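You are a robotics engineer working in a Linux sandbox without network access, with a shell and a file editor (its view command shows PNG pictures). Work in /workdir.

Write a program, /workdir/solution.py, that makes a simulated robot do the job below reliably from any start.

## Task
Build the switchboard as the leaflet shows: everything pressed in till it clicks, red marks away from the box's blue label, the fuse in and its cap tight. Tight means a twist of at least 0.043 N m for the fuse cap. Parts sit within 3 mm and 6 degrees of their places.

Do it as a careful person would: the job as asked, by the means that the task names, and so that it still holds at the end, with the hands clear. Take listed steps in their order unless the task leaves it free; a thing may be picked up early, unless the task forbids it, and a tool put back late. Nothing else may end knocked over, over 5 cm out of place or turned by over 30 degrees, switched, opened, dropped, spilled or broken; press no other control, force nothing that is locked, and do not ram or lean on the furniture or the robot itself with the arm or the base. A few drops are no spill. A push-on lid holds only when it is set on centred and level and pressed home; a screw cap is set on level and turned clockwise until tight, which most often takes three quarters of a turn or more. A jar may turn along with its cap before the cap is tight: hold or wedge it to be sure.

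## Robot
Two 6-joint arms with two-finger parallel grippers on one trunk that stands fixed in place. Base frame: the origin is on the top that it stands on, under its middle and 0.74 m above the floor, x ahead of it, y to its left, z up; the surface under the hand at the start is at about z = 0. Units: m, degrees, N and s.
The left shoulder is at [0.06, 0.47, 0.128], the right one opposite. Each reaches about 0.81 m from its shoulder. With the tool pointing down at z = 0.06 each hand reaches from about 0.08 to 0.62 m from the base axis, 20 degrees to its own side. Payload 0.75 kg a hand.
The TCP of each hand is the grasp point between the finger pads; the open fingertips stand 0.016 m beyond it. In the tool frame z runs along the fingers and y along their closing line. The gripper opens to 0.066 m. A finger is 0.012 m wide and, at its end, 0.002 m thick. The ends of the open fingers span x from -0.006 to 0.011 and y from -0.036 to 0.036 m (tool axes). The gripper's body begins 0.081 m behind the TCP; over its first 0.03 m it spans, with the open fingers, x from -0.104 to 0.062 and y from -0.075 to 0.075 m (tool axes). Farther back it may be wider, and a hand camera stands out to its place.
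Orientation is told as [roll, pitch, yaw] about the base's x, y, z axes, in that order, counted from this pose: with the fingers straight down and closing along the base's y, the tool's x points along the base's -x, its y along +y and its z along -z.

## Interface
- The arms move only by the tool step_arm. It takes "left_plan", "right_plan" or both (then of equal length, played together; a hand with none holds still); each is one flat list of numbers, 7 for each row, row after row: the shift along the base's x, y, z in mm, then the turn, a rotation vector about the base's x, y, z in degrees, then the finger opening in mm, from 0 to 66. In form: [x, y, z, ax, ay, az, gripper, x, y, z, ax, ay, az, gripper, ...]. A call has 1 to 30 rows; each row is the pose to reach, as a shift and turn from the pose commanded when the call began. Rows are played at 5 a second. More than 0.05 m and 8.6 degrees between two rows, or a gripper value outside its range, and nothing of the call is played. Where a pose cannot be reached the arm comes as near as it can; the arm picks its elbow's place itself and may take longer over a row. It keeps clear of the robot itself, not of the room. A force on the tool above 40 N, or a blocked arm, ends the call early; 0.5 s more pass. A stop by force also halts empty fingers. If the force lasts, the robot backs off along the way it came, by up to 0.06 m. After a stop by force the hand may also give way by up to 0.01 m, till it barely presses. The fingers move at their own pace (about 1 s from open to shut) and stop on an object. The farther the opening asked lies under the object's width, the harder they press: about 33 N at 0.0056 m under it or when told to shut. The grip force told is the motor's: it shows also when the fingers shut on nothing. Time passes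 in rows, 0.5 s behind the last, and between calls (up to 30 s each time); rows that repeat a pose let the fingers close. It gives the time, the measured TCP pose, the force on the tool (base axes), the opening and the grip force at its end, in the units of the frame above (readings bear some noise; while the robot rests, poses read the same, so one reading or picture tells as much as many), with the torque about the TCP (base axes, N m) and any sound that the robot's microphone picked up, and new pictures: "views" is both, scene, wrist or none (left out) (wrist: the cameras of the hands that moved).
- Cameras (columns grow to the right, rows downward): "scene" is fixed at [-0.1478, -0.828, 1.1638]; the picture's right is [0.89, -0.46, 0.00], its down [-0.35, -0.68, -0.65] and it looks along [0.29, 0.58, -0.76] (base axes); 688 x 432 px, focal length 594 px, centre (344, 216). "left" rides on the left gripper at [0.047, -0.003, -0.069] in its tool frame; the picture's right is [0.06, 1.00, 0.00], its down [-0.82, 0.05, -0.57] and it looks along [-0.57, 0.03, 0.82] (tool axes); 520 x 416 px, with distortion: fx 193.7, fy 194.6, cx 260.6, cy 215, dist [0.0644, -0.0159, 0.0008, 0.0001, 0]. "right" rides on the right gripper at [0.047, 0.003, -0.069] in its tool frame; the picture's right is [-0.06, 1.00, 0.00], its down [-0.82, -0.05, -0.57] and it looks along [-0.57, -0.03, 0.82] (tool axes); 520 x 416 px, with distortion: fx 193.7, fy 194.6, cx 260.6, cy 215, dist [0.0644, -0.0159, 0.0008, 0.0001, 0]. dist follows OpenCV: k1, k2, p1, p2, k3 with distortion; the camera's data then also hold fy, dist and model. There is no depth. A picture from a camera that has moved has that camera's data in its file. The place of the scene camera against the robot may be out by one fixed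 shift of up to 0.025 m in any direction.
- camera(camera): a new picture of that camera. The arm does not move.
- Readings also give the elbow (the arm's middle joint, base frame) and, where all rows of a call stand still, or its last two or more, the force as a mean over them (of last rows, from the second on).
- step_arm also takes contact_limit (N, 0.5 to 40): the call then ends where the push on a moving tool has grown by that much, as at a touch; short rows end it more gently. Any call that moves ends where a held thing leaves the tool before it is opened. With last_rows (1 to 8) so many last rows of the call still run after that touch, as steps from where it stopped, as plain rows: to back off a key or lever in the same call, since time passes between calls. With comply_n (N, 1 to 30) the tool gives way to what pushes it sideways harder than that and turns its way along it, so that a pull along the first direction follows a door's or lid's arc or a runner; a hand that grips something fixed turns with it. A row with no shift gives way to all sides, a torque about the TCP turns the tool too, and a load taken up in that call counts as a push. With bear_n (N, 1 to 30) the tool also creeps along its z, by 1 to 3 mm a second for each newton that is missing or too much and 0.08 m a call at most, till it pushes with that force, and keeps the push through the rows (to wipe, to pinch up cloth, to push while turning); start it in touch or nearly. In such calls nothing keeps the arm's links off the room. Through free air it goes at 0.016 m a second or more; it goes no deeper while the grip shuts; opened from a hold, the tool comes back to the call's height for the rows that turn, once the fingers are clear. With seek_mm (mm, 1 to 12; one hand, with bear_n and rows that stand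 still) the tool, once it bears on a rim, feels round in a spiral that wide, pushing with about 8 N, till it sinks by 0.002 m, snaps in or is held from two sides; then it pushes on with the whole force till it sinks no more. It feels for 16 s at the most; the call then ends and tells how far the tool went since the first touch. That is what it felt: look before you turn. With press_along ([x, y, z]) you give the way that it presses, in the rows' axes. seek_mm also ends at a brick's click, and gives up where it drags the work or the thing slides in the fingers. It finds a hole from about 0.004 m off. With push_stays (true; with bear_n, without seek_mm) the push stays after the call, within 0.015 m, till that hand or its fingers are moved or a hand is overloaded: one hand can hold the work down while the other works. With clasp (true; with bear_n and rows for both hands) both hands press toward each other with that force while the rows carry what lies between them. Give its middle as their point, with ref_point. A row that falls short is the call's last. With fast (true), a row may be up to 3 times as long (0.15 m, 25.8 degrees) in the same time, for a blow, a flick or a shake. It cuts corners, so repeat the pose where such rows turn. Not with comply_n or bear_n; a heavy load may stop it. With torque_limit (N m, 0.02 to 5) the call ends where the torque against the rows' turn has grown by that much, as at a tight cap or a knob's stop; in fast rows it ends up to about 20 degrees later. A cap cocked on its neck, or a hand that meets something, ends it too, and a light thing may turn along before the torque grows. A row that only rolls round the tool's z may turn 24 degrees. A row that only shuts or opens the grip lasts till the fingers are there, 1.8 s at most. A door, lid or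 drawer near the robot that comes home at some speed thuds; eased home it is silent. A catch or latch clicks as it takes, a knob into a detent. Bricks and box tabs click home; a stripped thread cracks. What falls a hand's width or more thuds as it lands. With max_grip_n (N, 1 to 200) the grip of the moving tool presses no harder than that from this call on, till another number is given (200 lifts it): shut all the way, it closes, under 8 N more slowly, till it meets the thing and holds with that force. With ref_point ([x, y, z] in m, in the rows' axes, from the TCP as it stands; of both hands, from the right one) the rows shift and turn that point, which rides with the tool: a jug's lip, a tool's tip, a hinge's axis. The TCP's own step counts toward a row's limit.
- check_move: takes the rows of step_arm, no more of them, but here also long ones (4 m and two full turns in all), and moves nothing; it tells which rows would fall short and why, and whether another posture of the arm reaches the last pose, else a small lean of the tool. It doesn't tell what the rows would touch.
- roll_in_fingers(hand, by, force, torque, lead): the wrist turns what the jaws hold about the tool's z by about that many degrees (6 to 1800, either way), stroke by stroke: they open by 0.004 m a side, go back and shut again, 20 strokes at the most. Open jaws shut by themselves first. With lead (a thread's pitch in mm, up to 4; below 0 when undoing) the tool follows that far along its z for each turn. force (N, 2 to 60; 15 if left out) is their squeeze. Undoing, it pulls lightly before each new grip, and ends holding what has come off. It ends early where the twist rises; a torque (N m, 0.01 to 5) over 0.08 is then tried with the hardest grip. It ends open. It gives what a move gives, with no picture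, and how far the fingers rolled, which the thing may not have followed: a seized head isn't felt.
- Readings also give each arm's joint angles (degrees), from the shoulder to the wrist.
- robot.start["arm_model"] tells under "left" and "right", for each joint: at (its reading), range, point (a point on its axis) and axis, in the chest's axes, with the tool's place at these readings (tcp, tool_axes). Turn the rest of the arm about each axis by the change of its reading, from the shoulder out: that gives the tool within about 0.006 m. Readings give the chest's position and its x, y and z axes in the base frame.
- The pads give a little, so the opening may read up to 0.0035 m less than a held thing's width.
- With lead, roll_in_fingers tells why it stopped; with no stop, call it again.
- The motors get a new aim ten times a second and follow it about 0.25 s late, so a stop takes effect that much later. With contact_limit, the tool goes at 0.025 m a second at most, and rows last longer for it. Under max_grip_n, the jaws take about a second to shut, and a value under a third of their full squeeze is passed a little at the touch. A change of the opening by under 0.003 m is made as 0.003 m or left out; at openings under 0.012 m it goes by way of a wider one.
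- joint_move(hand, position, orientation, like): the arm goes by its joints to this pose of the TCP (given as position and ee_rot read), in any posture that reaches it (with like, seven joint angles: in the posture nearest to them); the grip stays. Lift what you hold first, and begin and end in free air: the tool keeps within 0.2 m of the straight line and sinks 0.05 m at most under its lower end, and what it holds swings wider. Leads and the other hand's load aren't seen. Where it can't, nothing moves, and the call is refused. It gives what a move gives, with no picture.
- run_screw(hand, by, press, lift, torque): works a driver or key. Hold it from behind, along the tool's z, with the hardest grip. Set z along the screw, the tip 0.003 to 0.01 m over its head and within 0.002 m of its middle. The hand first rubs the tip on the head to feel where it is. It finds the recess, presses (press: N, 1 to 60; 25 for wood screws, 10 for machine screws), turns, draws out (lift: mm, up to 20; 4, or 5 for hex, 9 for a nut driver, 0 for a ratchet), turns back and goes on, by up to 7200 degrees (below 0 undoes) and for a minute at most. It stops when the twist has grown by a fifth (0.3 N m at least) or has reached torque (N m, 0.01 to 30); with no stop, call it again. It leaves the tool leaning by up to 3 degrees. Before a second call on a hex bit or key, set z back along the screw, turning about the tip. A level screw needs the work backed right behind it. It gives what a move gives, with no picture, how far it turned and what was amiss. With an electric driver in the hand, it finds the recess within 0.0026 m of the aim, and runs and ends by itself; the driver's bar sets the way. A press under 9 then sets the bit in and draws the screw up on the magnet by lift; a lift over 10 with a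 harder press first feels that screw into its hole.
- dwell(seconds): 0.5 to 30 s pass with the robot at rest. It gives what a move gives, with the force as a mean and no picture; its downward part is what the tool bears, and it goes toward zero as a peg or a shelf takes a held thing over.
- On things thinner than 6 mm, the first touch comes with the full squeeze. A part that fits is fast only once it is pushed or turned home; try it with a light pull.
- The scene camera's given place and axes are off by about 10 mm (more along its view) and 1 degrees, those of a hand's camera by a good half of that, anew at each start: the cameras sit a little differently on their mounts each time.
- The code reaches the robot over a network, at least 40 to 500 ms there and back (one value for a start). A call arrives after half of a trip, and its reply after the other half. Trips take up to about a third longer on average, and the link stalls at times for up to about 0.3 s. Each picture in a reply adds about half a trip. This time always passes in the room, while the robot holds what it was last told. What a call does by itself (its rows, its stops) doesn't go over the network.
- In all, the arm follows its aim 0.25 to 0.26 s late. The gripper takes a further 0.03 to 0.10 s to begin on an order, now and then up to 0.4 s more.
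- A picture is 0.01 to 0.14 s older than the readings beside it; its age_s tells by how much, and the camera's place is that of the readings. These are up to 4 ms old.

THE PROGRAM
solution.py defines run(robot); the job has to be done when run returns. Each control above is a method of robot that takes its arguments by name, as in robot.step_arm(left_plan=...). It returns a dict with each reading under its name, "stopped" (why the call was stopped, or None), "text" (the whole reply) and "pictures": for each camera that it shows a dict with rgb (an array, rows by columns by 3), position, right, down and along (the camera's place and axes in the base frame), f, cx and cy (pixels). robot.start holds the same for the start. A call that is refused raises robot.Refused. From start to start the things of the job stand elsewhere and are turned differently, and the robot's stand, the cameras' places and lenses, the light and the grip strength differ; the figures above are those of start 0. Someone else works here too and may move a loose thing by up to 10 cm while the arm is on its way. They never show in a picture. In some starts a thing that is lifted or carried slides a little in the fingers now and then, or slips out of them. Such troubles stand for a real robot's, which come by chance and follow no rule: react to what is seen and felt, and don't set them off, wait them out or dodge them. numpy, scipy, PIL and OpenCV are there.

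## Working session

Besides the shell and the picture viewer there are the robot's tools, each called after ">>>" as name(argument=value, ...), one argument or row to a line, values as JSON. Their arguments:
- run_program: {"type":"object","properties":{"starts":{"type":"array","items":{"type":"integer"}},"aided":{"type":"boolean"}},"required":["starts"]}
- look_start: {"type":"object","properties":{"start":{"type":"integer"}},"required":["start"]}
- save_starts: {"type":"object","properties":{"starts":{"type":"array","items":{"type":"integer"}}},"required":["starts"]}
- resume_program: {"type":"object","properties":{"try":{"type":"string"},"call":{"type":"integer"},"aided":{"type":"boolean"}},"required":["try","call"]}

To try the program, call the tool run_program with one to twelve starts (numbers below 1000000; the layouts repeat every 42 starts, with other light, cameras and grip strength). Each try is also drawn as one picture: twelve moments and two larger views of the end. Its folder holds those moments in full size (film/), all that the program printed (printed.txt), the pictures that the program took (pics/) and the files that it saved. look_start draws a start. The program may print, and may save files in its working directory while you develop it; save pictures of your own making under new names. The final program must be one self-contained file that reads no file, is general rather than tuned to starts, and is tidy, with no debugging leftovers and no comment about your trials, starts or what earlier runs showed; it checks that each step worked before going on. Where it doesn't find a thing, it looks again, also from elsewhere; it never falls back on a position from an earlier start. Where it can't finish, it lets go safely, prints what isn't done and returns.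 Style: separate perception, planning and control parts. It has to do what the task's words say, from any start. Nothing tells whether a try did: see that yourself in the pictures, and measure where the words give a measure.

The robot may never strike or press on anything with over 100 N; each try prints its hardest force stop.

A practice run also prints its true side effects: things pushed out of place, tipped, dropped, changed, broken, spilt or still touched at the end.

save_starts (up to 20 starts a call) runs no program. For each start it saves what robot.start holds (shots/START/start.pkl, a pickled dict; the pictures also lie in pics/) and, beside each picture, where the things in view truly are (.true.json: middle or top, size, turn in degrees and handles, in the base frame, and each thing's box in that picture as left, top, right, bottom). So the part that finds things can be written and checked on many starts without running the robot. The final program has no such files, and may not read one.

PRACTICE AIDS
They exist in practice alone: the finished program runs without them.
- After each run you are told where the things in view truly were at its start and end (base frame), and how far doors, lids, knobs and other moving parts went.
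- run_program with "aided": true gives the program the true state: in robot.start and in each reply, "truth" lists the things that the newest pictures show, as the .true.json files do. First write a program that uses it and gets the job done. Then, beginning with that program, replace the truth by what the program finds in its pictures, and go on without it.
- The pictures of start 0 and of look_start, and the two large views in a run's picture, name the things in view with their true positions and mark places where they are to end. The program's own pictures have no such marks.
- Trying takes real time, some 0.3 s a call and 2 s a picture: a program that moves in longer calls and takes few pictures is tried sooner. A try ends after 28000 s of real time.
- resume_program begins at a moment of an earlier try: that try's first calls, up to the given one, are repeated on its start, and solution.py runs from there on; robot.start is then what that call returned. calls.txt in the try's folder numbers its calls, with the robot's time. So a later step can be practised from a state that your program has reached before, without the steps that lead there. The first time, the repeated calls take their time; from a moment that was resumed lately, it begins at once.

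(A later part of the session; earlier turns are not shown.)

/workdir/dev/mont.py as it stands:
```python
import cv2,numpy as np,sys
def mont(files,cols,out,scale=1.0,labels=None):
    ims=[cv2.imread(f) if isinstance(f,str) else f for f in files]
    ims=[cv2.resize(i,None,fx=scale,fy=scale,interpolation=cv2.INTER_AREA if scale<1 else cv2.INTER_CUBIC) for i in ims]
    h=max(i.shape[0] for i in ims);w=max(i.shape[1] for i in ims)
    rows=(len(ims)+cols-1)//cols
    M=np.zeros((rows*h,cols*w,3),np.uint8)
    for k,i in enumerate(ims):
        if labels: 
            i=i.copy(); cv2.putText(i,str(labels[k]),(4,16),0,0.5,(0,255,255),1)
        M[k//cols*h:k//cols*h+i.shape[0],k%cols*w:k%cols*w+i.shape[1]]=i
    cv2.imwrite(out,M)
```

```bash
cd /workdir; cat src/50_control.py src/55_skills.py src/60_job.py
```

```text
# ======================================================================================================
# Control
# ======================================================================================================

FRICTION_BAND = np.array([0.12, 0.58, 0.4, 0.12, 0.17, 0.18]) * DEG
SAG = np.array([0, 0.11, 0.11, 0.9, 0.6, 0]) * DEG
STIFFNESS = np.array([100, 360, 400, 60, 125, 15]) * 1000.0  # N mm per radian


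class Arm:
    """Moves one arm by its joint readings, and makes up for the friction and sag of its joints."""

    def __init__(self, robot, hand):
        self.robot, self.hand, self.reply = robot, hand, robot.start
        self.jaws, self.lag, self.band = OPEN, np.zeros(6), FRICTION_BAND.copy()
        self.command, self.casts, self.clicks = self.aim(self.joints, 0), [], 0

    def reading(self, name):
        return np.array(self.reply[f'{self.hand}_{name}'], float)

    @property
    def pose(self):
        rotation = Rotation.from_euler('xyz', self.reading('ee_rot'), degrees=True).as_matrix()
        return rigid(rotation @ DOWN, 1000 * self.reading('position'))

    @property
    def joints(self):
        return solve_joints(self.hand, self.pose)

    @property
    def opening(self):
        return 1000 * float(self.reading('opening'))

    @property
    def force(self):
        return self.reading('wrist_force')

    def aim(self, joints, way):
        """The pose to command so that the joints, moving these ways, come to these angles."""
        load = gravity_load(self.hand, joints)
        band = self.band * np.maximum(1, load / 7.5)
        return chain(self.hand, joints - SAG * load + self.lag + way * band)[0]

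    def rows(self, poses):
        turns = rotvec(poses[:, :3, :3] @ self.command[:3, :3].T) / DEG
        for last, this in zip(turns, turns[1:]):
            if norm(this - last) > norm(this - 360 * unit(this) - last):
                this -= 360 * unit(this)
        return np.c_[poses[:, :3, 3] - self.command[:3, 3], turns, np.full(len(poses), self.jaws)].ravel().tolist()

    def play(self, poses, **options):
        """Commands these poses one after the other, and tells whether all of them were played."""
        rows, last = [], self.command
        for pose in poses:
            gap = untwist(inverse(last) @ pose)
            count = int(max(norm(gap[:3]) / 45, norm(gap[3:]) / (8.2 * DEG))) + 1
            rows.extend(blend(last, pose, np.arange(1, count + 1) / count))
            last = pose
        rows = np.array(rows)
        while len(rows):
            near = norm(rotvec(rows[:30, :3, :3] @ self.command[:3, :3].T)) < 150 * DEG
            count = len(near) if near.all() else near.argmin()
            self.reply = self.robot.step_arm(**{f'{self.hand}_plan': self.rows(rows[:count])}, **options)
            self.clicks += any(word in self.reply['text'] for word in ('snap', 'click'))
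            note('    heard', extra(self.reply)) if 'heard' in self.reply['text'] else 0  #D
            if self.reply['stopped'] or 'out of reach' in self.reply['text']:
                note('stop', self.hand, extra(self.reply))  #D
                self.command = self.pose
                return False
            self.command, rows = rows[count - 1], rows[count:]
        return True

    def follow(self, path, **options):
        """Takes the joints along a path of angles, and leaves them at rest in the middle of their friction."""
        path, before = np.array(path), self.joints
        steps = np.diff(np.vstack([before, path]), axis=0)
        ways = np.sign(steps) * (np.abs(steps) > 0.03 * DEG / len(path))
        poses = list(self.aim(path, ways))
        if not self.play(poses + [poses[-1]] * 2 + [self.aim(path[-1], 0)], **options):
            return False
        short = np.clip(path[-1] - self.joints, -1.5 * DEG, 1.5 * DEG)
        self.lag += 0.3 * short * np.abs(ways[-1])
        self.band = np.clip(self.band + 0.1 * short * ways[-1] * (0.3, 1, 1, 0, 0, 0),
                            0.7 * FRICTION_BAND, 1.5 * FRICTION_BAND)
        return True

    def press(self, joints, way, force=np.zeros(3)):
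        """Aims the joints at these angles and, through their springs, adds a force at the fingertips."""
        moves = apply(chain(self.hand, joints + 1e-6 * np.eye(6))[0], TIP) - apply(chain(self.hand, joints)[0], TIP)
        pose = self.aim(joints + moves @ force / 1e-6 / STIFFNESS, way)
        return self.play([blend(self.command, pose, 0.5), pose, pose, pose])

    def set_jaws(self, opening, **options):
        self.jaws = float(np.clip(opening, 0, OPEN))
        self.play([self.command] * 2, **options)

    def view(self):
        self.play([self.command], views='wrist')
        view = View(self.reply['pictures'][self.hand], self.hand, self.joints, self.opening, self.casts)
        self.casts = (self.casts + [view.cast])[:18]
        return view
PARKED = {hand: radial_pose(hand, 0, 230, 290) for hand in HANDS}
IN_HAND = spread((1.5, 0.5, 1.5), (2, 4, 2))
BOX_CREEP = spread((2, 2, 0), (0, 0, 1))


class Worker:
    """Looks, takes and sets down, with the map kept up to date."""

    def __init__(self, robot):
        self.robot, self.world = robot, World()
        self.planner = Planner(self.world)
        self.arms = {hand: Arm(robot, hand) for hand in HANDS}
        self.busy, self.load, self.width = None, None, 0.0

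    def where(self, hand):
        return self.world.hand_pose(hand, self.arms[hand].joints)

    def check_load(self, hand):
        """Notices where the carried part has left the fingers."""
        if self.load is not None and self.arms[hand].opening < max(self.width - 8, 0.25 * self.width):
            thing, self.load = self.load, None
            self.world.remove(thing)
            raise Trouble(f'the {thing.kind} slipped out of the fingers')

    def follow(self, hand, path, **options):
        done = self.arms[hand].follow(path, **options)
        self.check_load(hand)
        return done

    def glide(self, hand, pose, step=12.0, **options):
        """Moves the hand straight to a pose."""
        here = self.where(hand)
        gap = untwist(inverse(here) @ pose)
        count = int(max(norm(gap[:3]) / step, norm(gap[3:]) / (4 * DEG))) + 1
        return self.follow(hand, self.world.joints_for(hand, blend(here, pose, np.arange(1, count + 1) / count)), **options)

    def rise(self, hand, height=HOVER):
        return self.glide(hand, raised(hand, shift(height * Z) @ self.where(hand), 0, 602))

    def lower(self, hand, pose, limit=6.0, step=3.0):
        """Lets the hand down to a pose in small steps. Tells how far above it something bore it up, or 0."""
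        arm, height = self.arms[hand], self.where(hand)[2, 3] - pose[2, 3]
        way = np.sign(self.world.joints_for(hand, pose) - self.world.joints_for(hand, shift(Z) @ pose)) * (0, 1, 1, 0, 1, 0)
        for left in np.linspace(height, 0, int(abs(height) / step) + 2)[1:]:
            arm.press(self.world.joints_for(hand, shift(left * Z) @ pose), way)
            self.check_load(hand)
            if arm.force[2] > limit:
                height = self.where(hand)[2, 3] - pose[2, 3]
                note('   borne', height, arm.force)  #D
                arm.press(self.world.joints_for(hand, shift(height * Z) @ pose), way)
                return max(height, 0.01)
        return 0

    def bear(self, hand, pose, forces):
        """Bears down with these forces in turn, over the place of a pose. Tells whether something clicked."""
        arm, clicks = self.arms[hand], self.arms[hand].clicks
        way = np.sign(self.world.joints_for(hand, pose) - self.world.joints_for(hand, shift(Z) @ pose)) * (0, 1, 1, 0, 1, 0)
        push = np.zeros(3)
        for force in forces:
            here = shift((self.where(hand)[2, 3] - pose[2, 3]) * Z) @ pose
            push[2] = -force
            went = arm.press(self.world.joints_for(hand, here), way, push)
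            note('   bear', force, arm.force, (self.where(hand) - pose)[:3, 3])  #D
            push[:2] += 0.4 * arm.force[:2]
            if arm.clicks > clicks or not went:
                break
        arm.press(self.world.joints_for(hand, shift((self.where(hand)[2, 3] - pose[2, 3]) * Z) @ pose), 0)
        return arm.clicks > clicks

    def travel(self, hand, pose):
        """Takes the hand round the obstacles to a pose, once the other is out of the way."""
        if self.busy not in (None, hand):
            self.travel(self.busy, PARKED[self.busy])
        self.busy, arm = hand, self.arms[hand]
        width = arm.jaws - JAW_ROOM if self.load is None else self.width
        if not self.follow(hand, self.planner.route(hand, arm.joints, pose, width, self.load)):
            raise Trouble(f'the {hand} arm was stopped on its way')

    def reachable(self, hand, pose, width):
        """Asks the robot about poses near its own body."""
        if min(norm(pose[:2, 3] - middle) - radius for middle, radius in POSTS) > 170:
            return True
        arm = self.arms[hand]
        over = raised(hand, pose, 200, 580)
        joints = joint_steps(arm.joints, self.world.joints_for(hand, over))
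        joints = [*joints[::-len(joints) // 20][::-1], *self.world.joints_for(hand, blend(over, pose, (0.5, 0.8, 1)))]
        rows = np.reshape(arm.rows(arm.aim(np.array(joints), 0)), (-1, 7))
        rows[:, 6] = min(width + JAW_ROOM, OPEN)
        text = self.robot.check_move(**{f'{hand}_plan': rows.ravel().tolist()})['text']
        note('   check', pose[:3, 3], text[:250]) if 'short' in text else 0  #D
        return 'body' not in text

    def look(self, hand, reach=280, thorough=False):
        """Takes a picture and brings the map up to date with it."""
        view = self.arms[hand].view()
        self.world.prepare(view)
        self.check_load(hand)
        if self.load is not None:
            self.world.loosen(self.load, IN_HAND / 16)
            if not self.world.measure(view, self.load):
                self.world.loosen(self.load, 9 * IN_HAND)
                self.world.measure(view, self.load)
        self.world.sweep(view, reach, thorough)
        self.planner.relief.carve(view, self.world.camera(view))
        return view

    def survey(self):
        for hand, arm in self.arms.items():
            views = []
            for opening in (22, 44, OPEN):
                arm.set_jaws(opening)
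                views.append(arm.view())
            self.world.mounts[hand], quality = find_mount(views)
            note(hand, 'mount', untwist(inverse(CAMERA_MOUNT[hand]) @ self.world.mounts[hand]) / [1, 1, 1, DEG, DEG, DEG], quality)  #D
            self.travel(hand, PARKED[hand])
        views = []
        for hand in HANDS[::-1]:
            for pose in survey_poses(hand):
                self.travel(hand, pose)
                views.append(self.arms[hand].view())
        if not learn_world(self.world, views):
            raise Trouble('the box was not found')
        for view in views:
            self.world.sweep(view)
        for view in views:
            self.planner.relief.carve(view, self.world.camera(view))
        self.planner.relief.update(self.world)

    def take(self, thing, carry):
        """Grips a part as planned and lifts it. Tells False, with the hand still clear, if the plan is out of date."""
        world, hand, arm = self.world, carry.hand, self.arms[carry.hand]
        planned, kind = world.pose_of(thing), thing.kind
        self.arms[hand].jaws = min(carry.width + JAW_ROOM, OPEN)
        self.travel(hand, shift(HOVER * Z) @ planned @ carry.grip)
        for height in (16, 0):
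            view = self.look(hand)
            if thing.parent is not None:
                world.measure(view, thing)
            change = untwist(inverse(planned) @ world.pose_of(thing))
            note('  take', thing.kind, height, thing.seen_in is view, change / [1, 1, 1, DEG, DEG, DEG])  #D
            if thing not in world.things or thing.kind != kind or norm(change[:3]) > 10 or norm(change[3:]) > 12 * DEG:
                self.rise(hand, HOVER - 16) if not height else None
                return False
            if height and thing.seen_in is not view:
                raise Trouble(f'the {kind} is not clearly seen')
            pose = world.pose_of(thing) @ carry.grip
            self.glide(hand, shift(height * Z) @ pose)
        for _ in range(2):
            if np.abs(self.where(hand)[:3, 3] - pose[:3, 3]).max() > 1.2:
                self.glide(hand, pose)
        miss = (inverse(self.where(hand)) @ pose)[:3, 3]
        arm.set_jaws(0)
        note('  grip', miss, 'opening', arm.opening, carry.width)  #D
        if not -5 < arm.opening - carry.width < 3.5:
            arm.set_jaws(carry.width + JAW_ROOM)
            self.rise(hand)
            world.loosen(thing, spread((5, 5, 0), (0, 0, 10)))
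            raise Trouble(f'the grip on the {kind} is wrong')
        world.put(thing, shift(miss * (1, 0, 1)) @ inverse(carry.grip), IN_HAND, hand)
        self.load, self.width = thing, carry.width
        self.rise(hand)
        self.look(hand)
        note('  held', untwist(thing.pose @ carry.grip) / [1, 1, 1, DEG, DEG, DEG])  #D
        return True

    def release(self, room=JAW_ROOM):
        thing, hand = self.load, self.load.parent
        pose = self.where(hand) @ thing.pose
        self.load = None
        self.arms[hand].set_jaws(self.width + room)
        self.world.put(thing, pose, spread(2, 3))
        return pose

    def set_down(self, carry):
        """Stands the carried part on the table."""
        thing, hand = self.load, carry.hand
        self.travel(hand, shift(HOVER * Z) @ carry.target @ inverse(thing.pose))
        spin = thing.pose
        self.look(hand)
        if norm(untwist(inverse(spin) @ thing.pose)[3:]) > 8 * DEG:
            return
        for height in (6, 0):
            self.glide(hand, shift(height * Z) @ carry.target @ inverse(thing.pose), 12 if height else 3)
        pose = self.release()
        note('  set down', untwist(inverse(carry.target) @ pose) / [1, 1, 1, DEG, DEG, DEG])  #D
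        self.world.put(thing, shift((pose - carry.target)[:3, 3] * (1, 1, 0)) @ carry.target, spread((2.5, 2.5, 0.25), (0.4, 0.4, 4)))
        self.rise(hand)
        self.look(hand)

    def hand_for(self, host, pose):
        """Where the hand must be for its load to be at a pose in another thing's frame."""
        return self.world.pose_of(host) @ pose @ inverse(self.load.pose)

    def bring(self, thing, host=None, goals=np.zeros((0, 4, 4)), costs=()):
        """Carries a part, with regrips on the table as needed, till it hangs over one of these poses in the
        host's frame, and tells which. Without goals it is stood upright on the table."""
        world, kind = self.world, thing.kind
        for _ in range(14):
            if thing not in world.things or (thing.kind != kind and host):
                raise Trouble(f'the {kind} is not where or what it seemed')
            self.planner.relief.update(world)
            carry = self.planner.next_carry(thing, world.pose_of(host) @ goals if host else goals, costs,
                                            self.reachable, self.width, host if host is not world.box else None)
            if carry is None:
                raise Trouble(f'no way was found to move the {kind}')
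            if self.load is None:
                self.take(thing, carry)
            elif carry.final:
                goal, grip = inverse(world.pose_of(host)) @ carry.target, thing.pose
                self.travel(carry.hand, shift(HOVER * Z) @ self.hand_for(host, goal))
                self.look(carry.hand)
                if norm(untwist(inverse(grip) @ thing.pose)[3:]) < 8 * DEG:
                    return goal
            else:
                self.set_down(carry)
                if host is None and self.load is None and world.pose_of(thing)[2, 2] > 0.99:
                    return None
        raise Trouble(f'the {kind} could not be brought to its place')

    def align(self, host, pose, tolerance):
        """Holds the load at a pose in the host's frame, going by the pictures."""
        hand = self.load.parent
        for attempt in range(5):
            self.glide(hand, self.hand_for(host, pose))
            miss = untwist(inverse(self.world.pose_of(host) @ pose) @ self.where(hand) @ self.load.pose)
            if attempt == 0 or norm(miss[:2]) < tolerance:
                view = self.look(hand)
                miss = untwist(inverse(self.world.pose_of(host) @ pose) @ self.where(hand) @ self.load.pose)
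                note('  align', miss / [1, 1, 1, DEG, DEG, DEG], self.load.seen_in is view, self.world.box.seen_in is view)  #D
                if norm(miss[:2]) < tolerance and norm(miss[3:]) < 1.2 * DEG:
                    return

    def push_home(self, thing, spot, forces):
        """Presses on a spot of a part with the shut fingertips. Tells whether it clicked."""
        world = self.world
        hand, pose = self.planner.poke(apply(world.pose_of(thing), spot), [thing], sorted(HANDS, key=lambda hand: hand != self.busy))
        self.arms[hand].jaws = 0
        self.travel(hand, shift(HOVER * Z) @ pose)
        self.arms[hand].set_jaws(0)
        self.glide(hand, shift(6 * Z) @ pose)
        self.lower(hand, shift(-3 * Z) @ pose, 4)
        clicked = self.bear(hand, pose, forces)
        self.rise(hand)
        self.arms[hand].set_jaws(OPEN)
        box = world.box.pose  #D
        world.loosen(world.box, BOX_CREEP)
        world.loosen(thing, spread((0.3, 0.3, 3), 0.5))
        world.measure(self.look(hand), thing)
        note('  box crept', mm(inverse(box) @ world.box.pose))  #D
        return clicked

    def inspect(self, thing, margin):
        """Looks at a part's face till its kind and the side of its mark are clear."""
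        tried = []
        while thing in self.world.things and min(thing.kind_margin, thing.turn_margin) < margin and len(tried) < 3:
            pose = self.world.pose_of(thing)
            choice = self.planner.viewpoint(apply(pose, thing.shape.high * Z), pose[:3, 2], tried=tried, without=[thing])
            if choice is None:
                return
            self.arms[choice[0]].jaws = OPEN
            self.travel(*choice)
            tried.append(self.world.camera(self.look(choice[0]))[:3, 3])
            note('  inspect', thing.kind, thing.kind_margin, thing.turn_margin)  #D
# ======================================================================================================
# The job
# ======================================================================================================

SURE = 60
PRESS_FORCES = (8, 14, 19, 24, 28, 32, 35, 35)


class Job:
    """The leaflet's steps, each tried again where it goes wrong."""

    def __init__(self, robot):
        self.worker = Worker(robot)
        self.world, self.planner = self.worker.world, self.worker.planner
        self.fitted = {}

    def loose(self, kinds):
        return [thing for thing in self.world.things if thing.kind in kinds and thing not in self.fitted.values()]

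    def choose(self, kind):
        """A loose part that is surely of this kind."""
        worker, stood = self.worker, []
        for _ in range(20):
            parts = self.loose(LOOKALIKES.get(kind, ((kind,),))[0])
            right = [part for part in parts if part.kind == kind and part.kind_margin > SURE / 3]
            parts = right or [part for part in parts if part.kind_margin < SURE]
            if not parts:
                raise Trouble(f'no {kind} found')
            part = min(parts, key=lambda part: (part is not worker.load, -min(part.kind_margin, part.turn_margin)))
            if min(part.kind_margin, part.turn_margin) < SURE and part is not worker.load:
                worker.inspect(part, SURE)
            if part.kind == kind and min(part.kind_margin, part.turn_margin) > SURE / 2:
                return part
            if part in self.world.things and min(part.kind_margin, part.turn_margin) < SURE / 2:
                worker.bring(part)

    def fit_module(self, number):
        kind, seat = SLOTS[number]
        worker, world = self.worker, self.world
        if number not in self.fitted:
            part = self.choose(kind)
            spins = planar(0, 0, np.arange(part.shape.turns) * np.pi)
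            goals = np.array([shift(height * Z) @ seat @ spin for height in (5, 10, 14) for spin in spins])
            goal = worker.bring(part, world.box, goals, np.repeat([0, 0.7, 2], len(spins)))
            hand, stop = part.parent, goal[2, 3] - seat[2, 3]
            worker.align(world.box, shift((BODY_HEIGHT + 5 - stop) * Z) @ goal, 1.0)
            left = worker.lower(hand, worker.hand_for(world.box, shift((12 - stop) * Z) @ goal))
            if left > 3:
                raise Trouble(f'the {kind} did not go into its slot')
            if stop < 12 and not left:
                worker.lower(hand, worker.hand_for(world.box, shift(1.2 * X) @ goal))
            pose = inverse(world.box.pose) @ worker.release(8)
            note('  let go at', mm(inverse(seat) @ pose))  #D
            self.fitted[number] = part
            world.put(part, shift((1.2 - stop) * Z) @ goal, spread((0.4, 0.4, 5), 0.7), world.box)
            worker.rise(hand, 25)
            world.loosen(world.box, BOX_CREEP)
            note('  rest', world.measure(worker.look(hand), part), mm(inverse(seat) @ part.pose))  #D
        part = self.fitted[number]
        spot = {'switch': (0, 0, 33.5), 'fuse holder': (0, 0, 35.2), 'pilot light': (0, 0, 32), 'bell push': (0, 0, 33.3),
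                'regulator': (0, -9, FACE_HEIGHT), 'socket': (0, 0, FACE_HEIGHT)}[kind]
        if not worker.push_home(part, spot, PRESS_FORCES):
            raise Trouble(f'the {kind} did not click')
        note('  seated', mm(inverse(seat) @ part.pose))  #D

    def persist(self, step, *arguments):
        for _ in range(5):
            try:
                return step(*arguments)
            except Trouble as trouble:
                note('TROUBLE', trouble)  #D
                self.worker.rise(self.worker.busy)
        raise Trouble('gave up')


def run(robot):
    job = Job(robot)
    job.worker.survey()
    checkpoint('survey', job)  #D
    for number in range(len(SLOTS)):
        job.persist(job.fit_module, number)
    checkpoint('modules', job)  #D
```

```bash
cd /workdir; cat dev/devtail.py dev/build.py dev/off.py dev/t16.py; ls dev; ls runs; cat runs/019_start3/notes.txt | head -150
```

```text
# ---------------- development only ----------------
import pickle, time as _time, os as _os, traceback as _tb
np.set_printoptions(suppress=True, linewidth=200, precision=2)
cv2.setNumThreads(1)
_LOG = []
_T0 = _time.process_time()
def note(*a):
    with open('notes.txt', 'a') as f: print(f'[{DEV.n} p{DEV.pics}]', *[f'{x:.2f}' if isinstance(x, (float, np.floating)) else x for x in a], file=f)
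def extra(r):
    return ' | '.join(l for l in r['text'].split('\n') if not l.startswith(('left_', 'right_', 'chest', 'time_s', 'left joints', 'right joints')))[:400]
class DEV:
    n = 0; pics = 0; truth = []
class Tap:
    def __init__(s, robot):
        s._r = robot; s.start = robot.start; s.Refused = robot.Refused; DEV.truth = robot.start.get('truth', [])
        _LOG.append(('start', {}, s._slim(robot.start)))
    def _slim(s, r):
        r = dict(r)
        if r.get('pictures'): r['pictures'] = {k: {**v, 'rgb': cv2.imencode('.png', np.ascontiguousarray(v['rgb']), [cv2.IMWRITE_PNG_COMPRESSION, 1])[1]} for k, v in r['pictures'].items()}
        return r
    def __getattr__(s, name):
        def call(**kw):
            r = getattr(s._r, name)(**kw); DEV.n += 1; DEV.pics += len(r.get('pictures') or {})
            if 'truth' in r and r.get('pictures'): DEV.truth = r['truth']
            _LOG.append((name, kw, s._slim(r))); return r
        return call
import sys as _sys, types as _types
def mm(T): return untwist(T)/[1,1,1,DEG,DEG,DEG]
def _register():
    m = _types.ModuleType('solmod'); _sys.modules['solmod'] = m
    for k, v in list(globals().items()):
        if isinstance(v, type) and v.__module__ in (__name__, 'solmod', 'builtins') and k[0].isupper():
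            try: v.__module__ = 'solmod'; setattr(m, k, v)
            except TypeError: pass
class _P(pickle.Pickler):
    def persistent_id(s, o): return 'robot' if isinstance(o, Tap) else 'view' if isinstance(o, View) else None
def checkpoint(name, state):
    _register(); note('CHECKPOINT', name, 'call', DEV.n)
    with open(f'cp_{name}.pkl', 'wb') as f: _P(f).dump((DEV.n, state))
def restore(path, robot):
    _register()
    class U(pickle.Unpickler):
        def persistent_load(s, p): return robot if p == 'robot' else None
    DEV.n, state = U(open(path, 'rb')).load(); return state
_run = run
def run(robot):
    try: _run(Tap(robot))
    except Exception: note('CRASH', _tb.format_exc()); print(_tb.format_exc()[-900:])
    finally:
        note('cpu', _time.process_time() - _T0); pickle.dump(_LOG, open('log.pkl', 'wb'))
VERBOSE = False
import glob,sys
def source(dev=True,job=None):
    fs=sorted(glob.glob('/workdir/src/[0-9]*.py')); t='\n\n'.join(open(f).read() for f in fs)
    if not dev: return ''.join(l for l in t.splitlines(True) if not l.rstrip().endswith('#D'))
    return "import os; os.environ['OMP_NUM_THREADS']=os.environ['OPENBLAS_NUM_THREADS']='1'\n"+t+(open(job).read() if job else '')+'\n'+open('/workdir/dev/devtail.py').read()
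if __name__=='__main__':
    a=sys.argv[1:]; t=source(a[:1]!=['final'],a[0] if a and a[0]!='final' else None); compile(t,'solution.py','exec'); open('/workdir/solution.py','w').write(t); print(t.count('\n'),'lines')
import os; os.environ['OMP_NUM_THREADS']=os.environ['OPENBLAS_NUM_THREADS']='1'
import glob,pickle,sys,time
exec('\n\n'.join(open(f).read() for f in sorted(glob.glob('/workdir/src/[0-9]*.py'))))
from mont import mont
np.set_printoptions(suppress=True,linewidth=200,precision=2)
def note(*a): print(*[f'{x:.2f}' if isinstance(x,(float,np.floating)) else x for x in a])
def rd(r,h): return rigid(Rotation.from_euler('xyz',r[h+'_ee_rot'],degrees=True).as_matrix()@DOWN,np.array(r[h+'_position'])*1000)
def load(run): return pickle.load(open(glob.glob(f'/workdir/runs/{run}*/log.pkl')[0] if '_' not in run else f'/workdir/runs/{run}/log.pkl','rb'))
def mkview(r,h):
    p=dict(r['pictures'][h]); p['rgb']=cv2.imdecode(p['rgb'],1); v=View(p,h,solve_joints(h,rd(r,h)),r[h+'_opening']*1000); v.truth=r.get('truth'); return v
def views(L): return [mkview(r,h) for n,k,r in L[1:] for h in r.get('pictures') or {} if h!='scene']
PAL=np.array([(90,120,90),(255,255,255),(0,0,0),(220,140,90),(0,190,240),(0,0,255),(0,255,0)],np.uint8)
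def bgr(v): return (255*np.clip(v.image[:,:,::-1]/220,0,1)**.8).astype(np.uint8)
def lab(v): return np.where(v.hidden[...,None],np.uint8(60),PAL[v.labels])
VERBOSE=False
NAME={'switchboard box':'box','cartridge fuse':'fuse','switch module':'switch','socket module':'socket','fuse holder module':'fuse holder','pilot light module':'pilot light','bell push module':'bell push','fan regulator module':'regulator','regulator knob':'knob','fuse cap':'fuse cap','cover frame':'frame','fuse block':'block'}
def alltruth(L):
    T={}
    for n,k,r in L:
        for t in r.get('truth',[]):
            if t['name'] in NAME: T[(NAME[t['name']],tuple(t['centre']))]=t
    return [(k[0],np.array(k[1])*1000,t) for k,t in T.items()]
def overlay(w,v,scale=2,things=None):
    img=cv2.resize(bgr(v),None,fx=scale,fy=scale,interpolation=cv2.INTER_CUBIC)
    for t in things or w.things:
        if t.parent in HANDS and t.parent!=v.hand: continue
        M=w.in_camera(v,t); i,_=visible_edges(v,t.shape,M,w.scene(v,[t]),w.camera(v)[2,:3])
        for p in v.project(apply(M,t.shape.points[i])): cv2.circle(img,tuple(int(x) for x in ((p+.5)*scale-.5)*8),6,(0,255,255),-1,cv2.LINE_AA,3)
    return img
exec(open('/workdir/dev/off.py').read())
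L=load(sys.argv[1]); R=[(r,h) for n,k,r in L[1:] for h in r.get('pictures') or {}]
V=[mkview(*R[int(i)-1]) for i in sys.argv[2:]]
cv2.imwrite('m1.png',np.vstack([np.hstack([bgr(v) for v in V]),np.hstack([lab(v) for v in V])]))
__pycache__
arm.pkl
base.py
build.py
devtail.py
fing.pkl
kin.py
layouts.pkl
m0.png
m1.png
m2.png
m3.png
mont.py
o1.txt
o2.txt
obs.pkl
off.py
t1.py
t10.py
t11.py
t12.py
t13.py
t14.py
t15.py
t16.py
t17.py
t18.py
t19.py
t2.py
t3.py
t4.py
t5.py
t6.py
t7.py
t8.py
t9.py
vis.py
x_fric.py
x_ins.py
x_near.py
x_stiff.py
x_survey.py
002_start1
005_start2
006_start2
007_start1
007_start12
007_start14
007_start16
007_start2
007_start27
008_start4
009_start4
010_start30
010_start5
011_start4
012_start3
013_start10
013_start12
013_start18
013_start23
013_start3
013_start40
014_start8
015_start3
016_start3
016_start5
017_start5
018_start5
019_start3
019_start5
[6 p3] left mount [-0.26  2.87 -9.56 -0.55  0.01 -0.12] 0.84
[13 p6] right mount [-1.9   2.95  5.05  0.38  0.26  0.23] 0.99
[68 p32]   fix_box [0.93, 0.93, 0.93, 0.85]
[68 p32]   fix_box [0.92, 0.92, 0.91]
[68 p32]   fix_box [0.91, 0.91, 0.91]
[68 p32]   fix_box [0.92, 0.92, 0.92]
[68 p32]   fix_box [0.97, 0.97, 0.97]
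[68 p32]   fix_box [0.95, 0.95, 0.95]
[68 p32]   fix_box [0.98, 0.98, 0.97]
[68 p32]   fix_box [0.86, 0.85, 0.85]
[68 p32]   fix_box [0.79, 0.79, 0.67]
[68 p32]   fix_box [0.96, 0.96, 0.96]
[68 p32]   fix_box [0.88, 0.88, 0.87]
[68 p32]   fix_box [0.96, 0.96, 0.96]
[68 p32]   fix_box [0.8, 0.8, 0.75]
[68 p32]   adopt? socket True [ 274. -400.   16.] score 0.97 in 0.96 around 0.94 shown 1.00 0
[68 p32]   adopt? socket True [ 219. -518.   16.] score 1.00 in 0.96 around 1.00 shown 1.00 0
[68 p32]   adopt? socket True [  69. -296.   15.] score 0.75 in 0.93 around 0.87 shown 1.00 0
[68 p32]   adopt? frame True [ 290. -246.    5.] score 0.98 in 0.98 around 0.97 shown 1.00 0
[68 p32]   adopt? block True [ 413. -341.    8.] score 0.88 in 0.87 around 0.94 shown 1.00 0
[68 p32]   adopt? knob True [ 202. -137.    8.] score 0.97 in 0.77 around 1.00 shown 1.00 0
[68 p32]   adopt? fuse cap True [ 536. -408.    9.] score 0.92 in 0.78 around 1.00 shown 1.00 0
[68 p32]   adopt? fuse holder True [487. -23.  11.] score 0.98 in 0.89 around 0.99 shown 1.00 0
[68 p32]   adopt? fuse holder True [196. 131.  10.] score 0.90 in 0.83 around 0.98 shown 1.00 0
[68 p32]   adopt? fuse holder True [294. 108.  10.] score 0.96 in 0.82 around 1.00 shown 1.00 0
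[68 p32]   adopt? fuse holder True [431.  49.  11.] score 0.99 in 0.93 around 0.98 shown 1.00 0
[68 p32]   adopt? fuse holder True [403. 178.  11.] score 0.86 in 0.72 around 1.00 shown 1.00 0
[68 p32]   adopt? frame True [173. 299.   5.] score 0.81 in 0.74 around 0.99 shown 0.76 0
[68 p32]   adopt? fuse holder True [565. 199.  11.] score 0.83 in 0.86 around 0.96 shown 0.85 0
[68 p32] CHECKPOINT survey call 68
[70 p33]   inspect switch 988.84 238.52
[72 p33]   plan switch 16.34 [('l', 0, 32, 2.8), ('l', 12, 52, 1.5), ('r', 12, 0, 0.0), ('r', 1, 0, 0.0)] 11 4
[74 p34]   take switch 16 True [-0.04  0.07  0.27 -0.06 -0.05  0.02]
[76 p35]   take switch 0 True [-0.01  0.12  0.32 -0.07 -0.17  0.03]
[78 p35]   grip [0.1  0.84 0.11] opening 43.80 45.00
[80 p36]   held [-0.24  0.13  0.92  0.48  1.56  0.5 ]
[82 p36]   plan switch 7.86 [('l', 17, 54, 1.9), ('r', 17, 0, 0.0), ('r', 1, 0, 0.0)] 10 3
[87 p37]   set down [-0.07 -0.62  1.23  0.01  0.24 -0.07]
[90 p38]    check [ 121.95 -117.86   35.97] right hand would fall short: row 16, 17 (row 16: the arm would meet the other arm; short by 0.044 m and 0.0 degrees; no clear posture reaches the last pose from here; it does with the tool turned by [-8.0, -13.0, 0.0] degrees about the base axes)
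[90 p38]   plan switch 6.00 [('r', 0, 0, 0.0), ('r', 1, 0, 0.0)] 2 2
[93 p39]   take switch 16 True [-0.22  0.04 -0.05 -0.03 -0.16 -0.1 ]
[95 p40]   take switch 0 True [-0.27  0.04 -0.07 -0.12 -0.13 -0.03]
[97 p40]   grip [-0.41 -0.12  1.09] opening 43.80 45.00
[99 p41]   held [-0.15  0.02  0.85  0.1  -0.2  -0.38]
[99 p41]   plan switch 0.00 [('r', 1, 0, 0.0)] 1 1
[104 p43]   align [-0.62  0.03  1.47  0.13  0.33 -0.22] True True
[112 p43]    borne 8.15 [1.1 0.9 6.6]
[114 p43]   let go at [-0.52  0.45 13.07  0.21  0.42  0.36]
[116 p44]    measure switch False score 0.35 len 361 in 0.85 shown 0.93 d [ 0.71 -0.31  2.43  1.03  0.59 -1.78]
[116 p44]   rest False [ 0.  -0.   1.2  0.   0.   0. ]
[120 p44]    borne 14.82 [ 0.8 -0.2  5.4]
[122 p44]    bear 8 [0.5 0.1 5.7] [ 1.12 -0.76  6.6 ]
[123 p44]    bear 14 [ 0.1  0.  13.4] [ 1.52 -0.16  3.8 ]
[124 p44]     heard heard: snap
[124 p44]    bear 19 [ 3.8  5.6 16.4] [ 2.13 -0.38 -1.99]
[128 p45]   box crept [ 1.07 -1.11  0.    0.    0.    0.04]
[128 p45]   seated [ 0.06 -0.23 -0.27  0.03 -0.07 -0.06]
[129 p45]    check [ 221.33 -514.4    35.56] right hand would fall short: row 18 (row 18: the arm would meet the robot's body; short by 0.007 m and 0.0 degrees; no clear posture reaches the last pose from here; it does with the tool turned by [-10.0, 11.0, 0.0] degrees about the base axes)
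[130 p45]   plan socket 10.34 [('r', 0, 14, 2.0), ('r', 1, 15, 2.3)] 2 4
[132 p46]   take socket 16 True [ 0.12 -0.4   0.03 -0.   -0.02 -0.02]
[134 p47]   take socket 0 True [ 0.2  -0.29  0.04  0.    0.05 -0.02]
[136 p47]   grip [ 1.07  0.39 -0.11] opening 43.80 45.00
[138 p48]   held [ 1.16 -0.01  0.    0.06 -0.34  0.17]
[138 p48]   plan socket 2.52 [('r', 1, 15, 1.8)] 1 1
[142 p50]   align [ 0.77 -0.41 -2.38 -0.25 -0.29  0.15] True True
[149 p50]   let go at [ 0.91 -0.7   8.52 -0.06 -0.28 -0.01]
[151 p51]   rest True [ 0.02 -0.04  0.87  0.    0.06 -0.37]
[160 p51]    borne 3.26 [1.4 0.6 9. ]
[162 p51]    bear 8 [-1.  -0.7  7.8] [-1.36 -0.21  0.36]
[163 p51]    bear 14 [-0.1  0.5 13.4] [-1.26 -0.31  0.26]
[164 p51]     heard heard: snap
[164 p51]    bear 19 [-0.4 -0.8 16.5] [-1.16 -0.12 -0.85]
[168 p52]   box crept [-0.22  0.16  0.   -0.   -0.   -0.03]
[168 p52]   seated [-0.08 -0.01 -0.31  0.02  0.65 -0.32]
[171 p53]   inspect switch 296.30 105.31
[173 p53]   plan switch 14.42 [('l', 0, 32, 0.9), ('l', 4, 52, 1.5), ('r', 4, 0, 0.0), ('r', 1, 0, 0.0)] 10 4
[175 p54]   take switch 16 True [-0.01 -0.06 -0.   -0.   -0.06 -0.03]
[177 p55]   take switch 0 True [-0.03 -0.08 -0.01  0.   -0.16 -0.01]
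[180 p55]   grip [ 0.69 -0.66  0.3 ] opening 43.80 45.00
[182 p56]   held [ 0.79  0.3   1.14  0.72  0.94 -0.43]
[184 p56]   plan switch 7.61 [('l', 5, 53, 1.6), ('r', 5, 0, 0.0), ('r', 1, 0, 0.0)] 9 3
[190 p57]   set down [-0.44  0.33 -0.09 -0.31 -0.11  0.05]
[193 p58]    check [122.04  61.66  35.94] right hand would fall short: row 16, 17 (row 16: the arm would meet the other arm; short by 0.028 m and 0.0 degrees; no clear posture reaches the last pose from here; it does with the tool turned by [14.0, -4.0, -1.0] degrees about the base axes)
[193 p58]   plan switch 6.00 [('r', 0, 0, 0.0), ('r', 1, 0, 0.0)] 2 2
[198 p59]   take switch 16 True [ 0.18 -0.16 -0.01  0.06 -0.19 -0.27]
[200 p60]   take switch 0 True [ 0.12 -0.24 -0.04 -0.03 -0.13 -0.17]
[202 p60]   grip [-0.06 -0.47  0.95] opening 43.80 45.00
[204 p61]   held [ 0.7   0.03  1.04  0.22 -0.53 -0.23]
[204 p61]   plan switch 0.00 [('r', 1, 0, 0.0)] 1 1
[209 p63]   align [ 1.35  0.4   0.36 -0.13  0.12 -0.21] True True
[211 p64]   align [ 0.41  0.18  0.76 -0.08  0.05 -0.21] True True
[222 p64]   let go at [0.32 0.09 7.64 0.19 0.36 0.09]
[224 p65]   rest True [ 0.15  0.01  7.52  0.01 -0.36 -0.02]
[229 p65]    borne 3.13 [0.  0.1 5.3]
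[231 p65]    bear 8 [-2.6 -2.6  9.8] [-0.38 -1.17 -1.08]
[232 p65]    bear 14 [ 0.2  0.3 14.1] [-0.28 -1.07 -2.28]
[233 p65]     heard heard: snap
[233 p65]    bear 19 [ 1.3  2.1 13.1] [-1.39 -1.4  -7.1 ]
[237 p66]   box crept [-0.09 -0.17  0.   -0.   -0.    0.05]
[237 p66]   seated [ 0.03  0.04  0.51 -0.15 -0.32  0.29]
[238 p66]   plan socket 6.00 [('r', 0, 0, 0.0), ('r', 1, 0, 0.0)] 2 2
[241 p67]   take socket 16 True [-0.22 -0.   -0.01 -0.02  0.08 -0.  ]
[243 p68]   take socket 0 True [-0.32  0.03 -0.01 -0.03  0.07 -0.  ]
[246 p68]   grip [ 0.13 -0.47 -0.04] opening 43.80 45.00
[248 p69]   held [-0.05 -0.03  0.07 -0.17  0.2   0.16]
[248 p69]   plan socket 0.00 [('r', 1, 0, 0.0)] 1 1
[253 p71]   align [ 0.6   0.01  0.91  0.1  -0.13 -0.17] True True
[262 p71]   let go at [ 0.18 -0.46  4.94 -0.03  0.09  0.04]
[264 p72]   rest True [-0.07 -0.06  0.88  0.03  0.53  0.05]
[270 p72]    borne 3.37 [-1.3 -0.7  7. ]
[272 p72]    bear 8 [-1.2 -0.4  8.7] [-0.18 -0.01  0.27]
[273 p72]    bear 14 [-2.4 -1.6 13.1] [-0.17 -0.01  0.07]
[274 p72]    bear 19 [ 1.3  1.2 16.7] [-0.27 -0.02 -0.03]
[275 p72]     heard heard: snap
[275 p72]    bear 24 [ 2.   1.6 22.9] [-0.37 -0.02 -1.03]
[279 p73]   box crept [-0.15 -0.02  0.   -0.   -0.    0.03]
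[279 p73]   seated [-0.22 -0.09 -0.3  -0.08  1.02  0.06]
[283 p73]   plan fuse holder 20.05 [('l', 0, 2, 0.0), ('l', 5, 2, 0.0), ('l', 5, 32, 0.5), ('l', 4, 52, 1.5), ('r', 4, 0, 0.0), ('r', 1, 0, 0.0)] 42 6
[286 p74]   take fuse holder 16 True [ 0.   -0.01 -0.03  0.    0.01 -0.02]
[288 p75]   take fuse holder 0 True [ 0.01 -0.02 -0.05 -0.01  0.   -0.03]
[291 p75]   grip [-0.83 -0.87  0.34] opening 44.20 45.00
[293 p76]   held [-0.56  0.15  0.16  0.33 -0.37 -0.34]
[297 p76]   plan fuse holder 14.04 [('l', 6, 2, 0.0), ('l', 6, 32, 0.5), ('l', 5, 52, 1.5), ('r', 5, 0, 0.0), ('r', 1, 0, 0.0)] 26 5
[302 p77]   set down [0.16 0.15 0.51 0.03 0.13 0.34]
[305 p78]    check [122.42  61.4   36.  ] right hand would fall short: row 14, 15, 16, 17, 18 (row 14: the arm would meet the other arm; short by 0.021 m and 1.0 degrees; no clear posture reaches the last pose from here)
[307 p78]   plan fuse holder 14.04 [('l', 0, 32, 0.5), ('l', 4, 52, 1.5), ('r', 4, 0, 0.0), ('r', 1, 0, 0.0)] 7 4
[309 p79]   take fuse holder 16 True [-0.02  0.02 -0.05 -0.08  0.07  0.02]
[311 p80]   take fuse holder 0 True [ 0.01  0.03  0.05 -0.14 -0.01  0.01]
[313 p80]   grip [ 0.16 -0.52 -0.3 ] opening 44.20 45.00
[315 p81]   held [ 0.08  0.14 -0.25  0.43  0.05  0.08]
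[317 p81]    check [122.42  61.4   36.  ] right hand would fall short: row 16, 17, 18 (row 16: the arm would meet the other arm; short by 0.016 m and 0.0 degrees; no clear posture reaches the last pose from here; it does with the tool turned by [27.0, 14.0, 0.0] degrees about the base axes)
[317 p81]   plan fuse holder 7.55 [('l', 5, 52, 1.5), ('r', 5, 0, 0.0), ('r', 1, 0, 0.0)] 6 3
[323 p82]   set down [ 0.58  1.48  1.19  0.44 -0.05  0.09]
[326 p83]    check [122.84  59.34  35.94] right hand would fall short: row 16, 17 (row 16: the arm would meet the other arm; short by 0.034 m and 0.0 degrees; no clear posture reaches the last pose from here; it does with the tool turned by [14.0, -4.0, -1.0] degrees about the base axes)
[326 p83]   plan fuse holder 6.00 [('r', 0, 0, 0.0), ('r', 1, 0, 0.0)] 2 2
[331 p84]   take fuse holder 16 True [ 0.16 -0.18 -0.04  0.02  0.02  0.  ]
[333 p85]   take fuse holder 0 True [ 0.09 -0.23 -0.06 -0.01  0.03 -0.  ]
[335 p85]   grip [-0.26  0.74 -0.43] opening 44.20 45.00
[337 p86]   held [-1.09 -0.13  0.07 -0.2   0.48 -0.32]
[337 p86]   plan fuse holder 0.01 [('r', 1, 0, 0.0)] 1 1
[341 p88]   align [-2.53  0.73  2.75  0.39  1.43 -0.12] True True
[344 p89]   align [-0.42  0.02 -0.71  0.02  0.6   0.36] True True
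[352 p89]    borne 3.39 [0.2 0.3 6.6]
[354 p89]   let go at [-0.64 -0.66  8.27  0.11  0.51  0.14]
[356 p90]   rest True [-0.21 -0.22  8.44  0.32  0.19  0.11]
[364 p90]    borne 3.11 [-0.4 -0.3  5.1]
[366 p90]    bear 8 [0.3 1.3 6.1] [-0.3  -0.27 -2.11]
[367 p90]    bear 14 [-1.1 -1.3 12.6] [-0.09 -0.07 -4.79]
[368 p90]     heard heard: snap
[368 p90]    bear 19 [ 2.6  3.5 16.8] [ 0.2  -0.17 -8.9 ]
```

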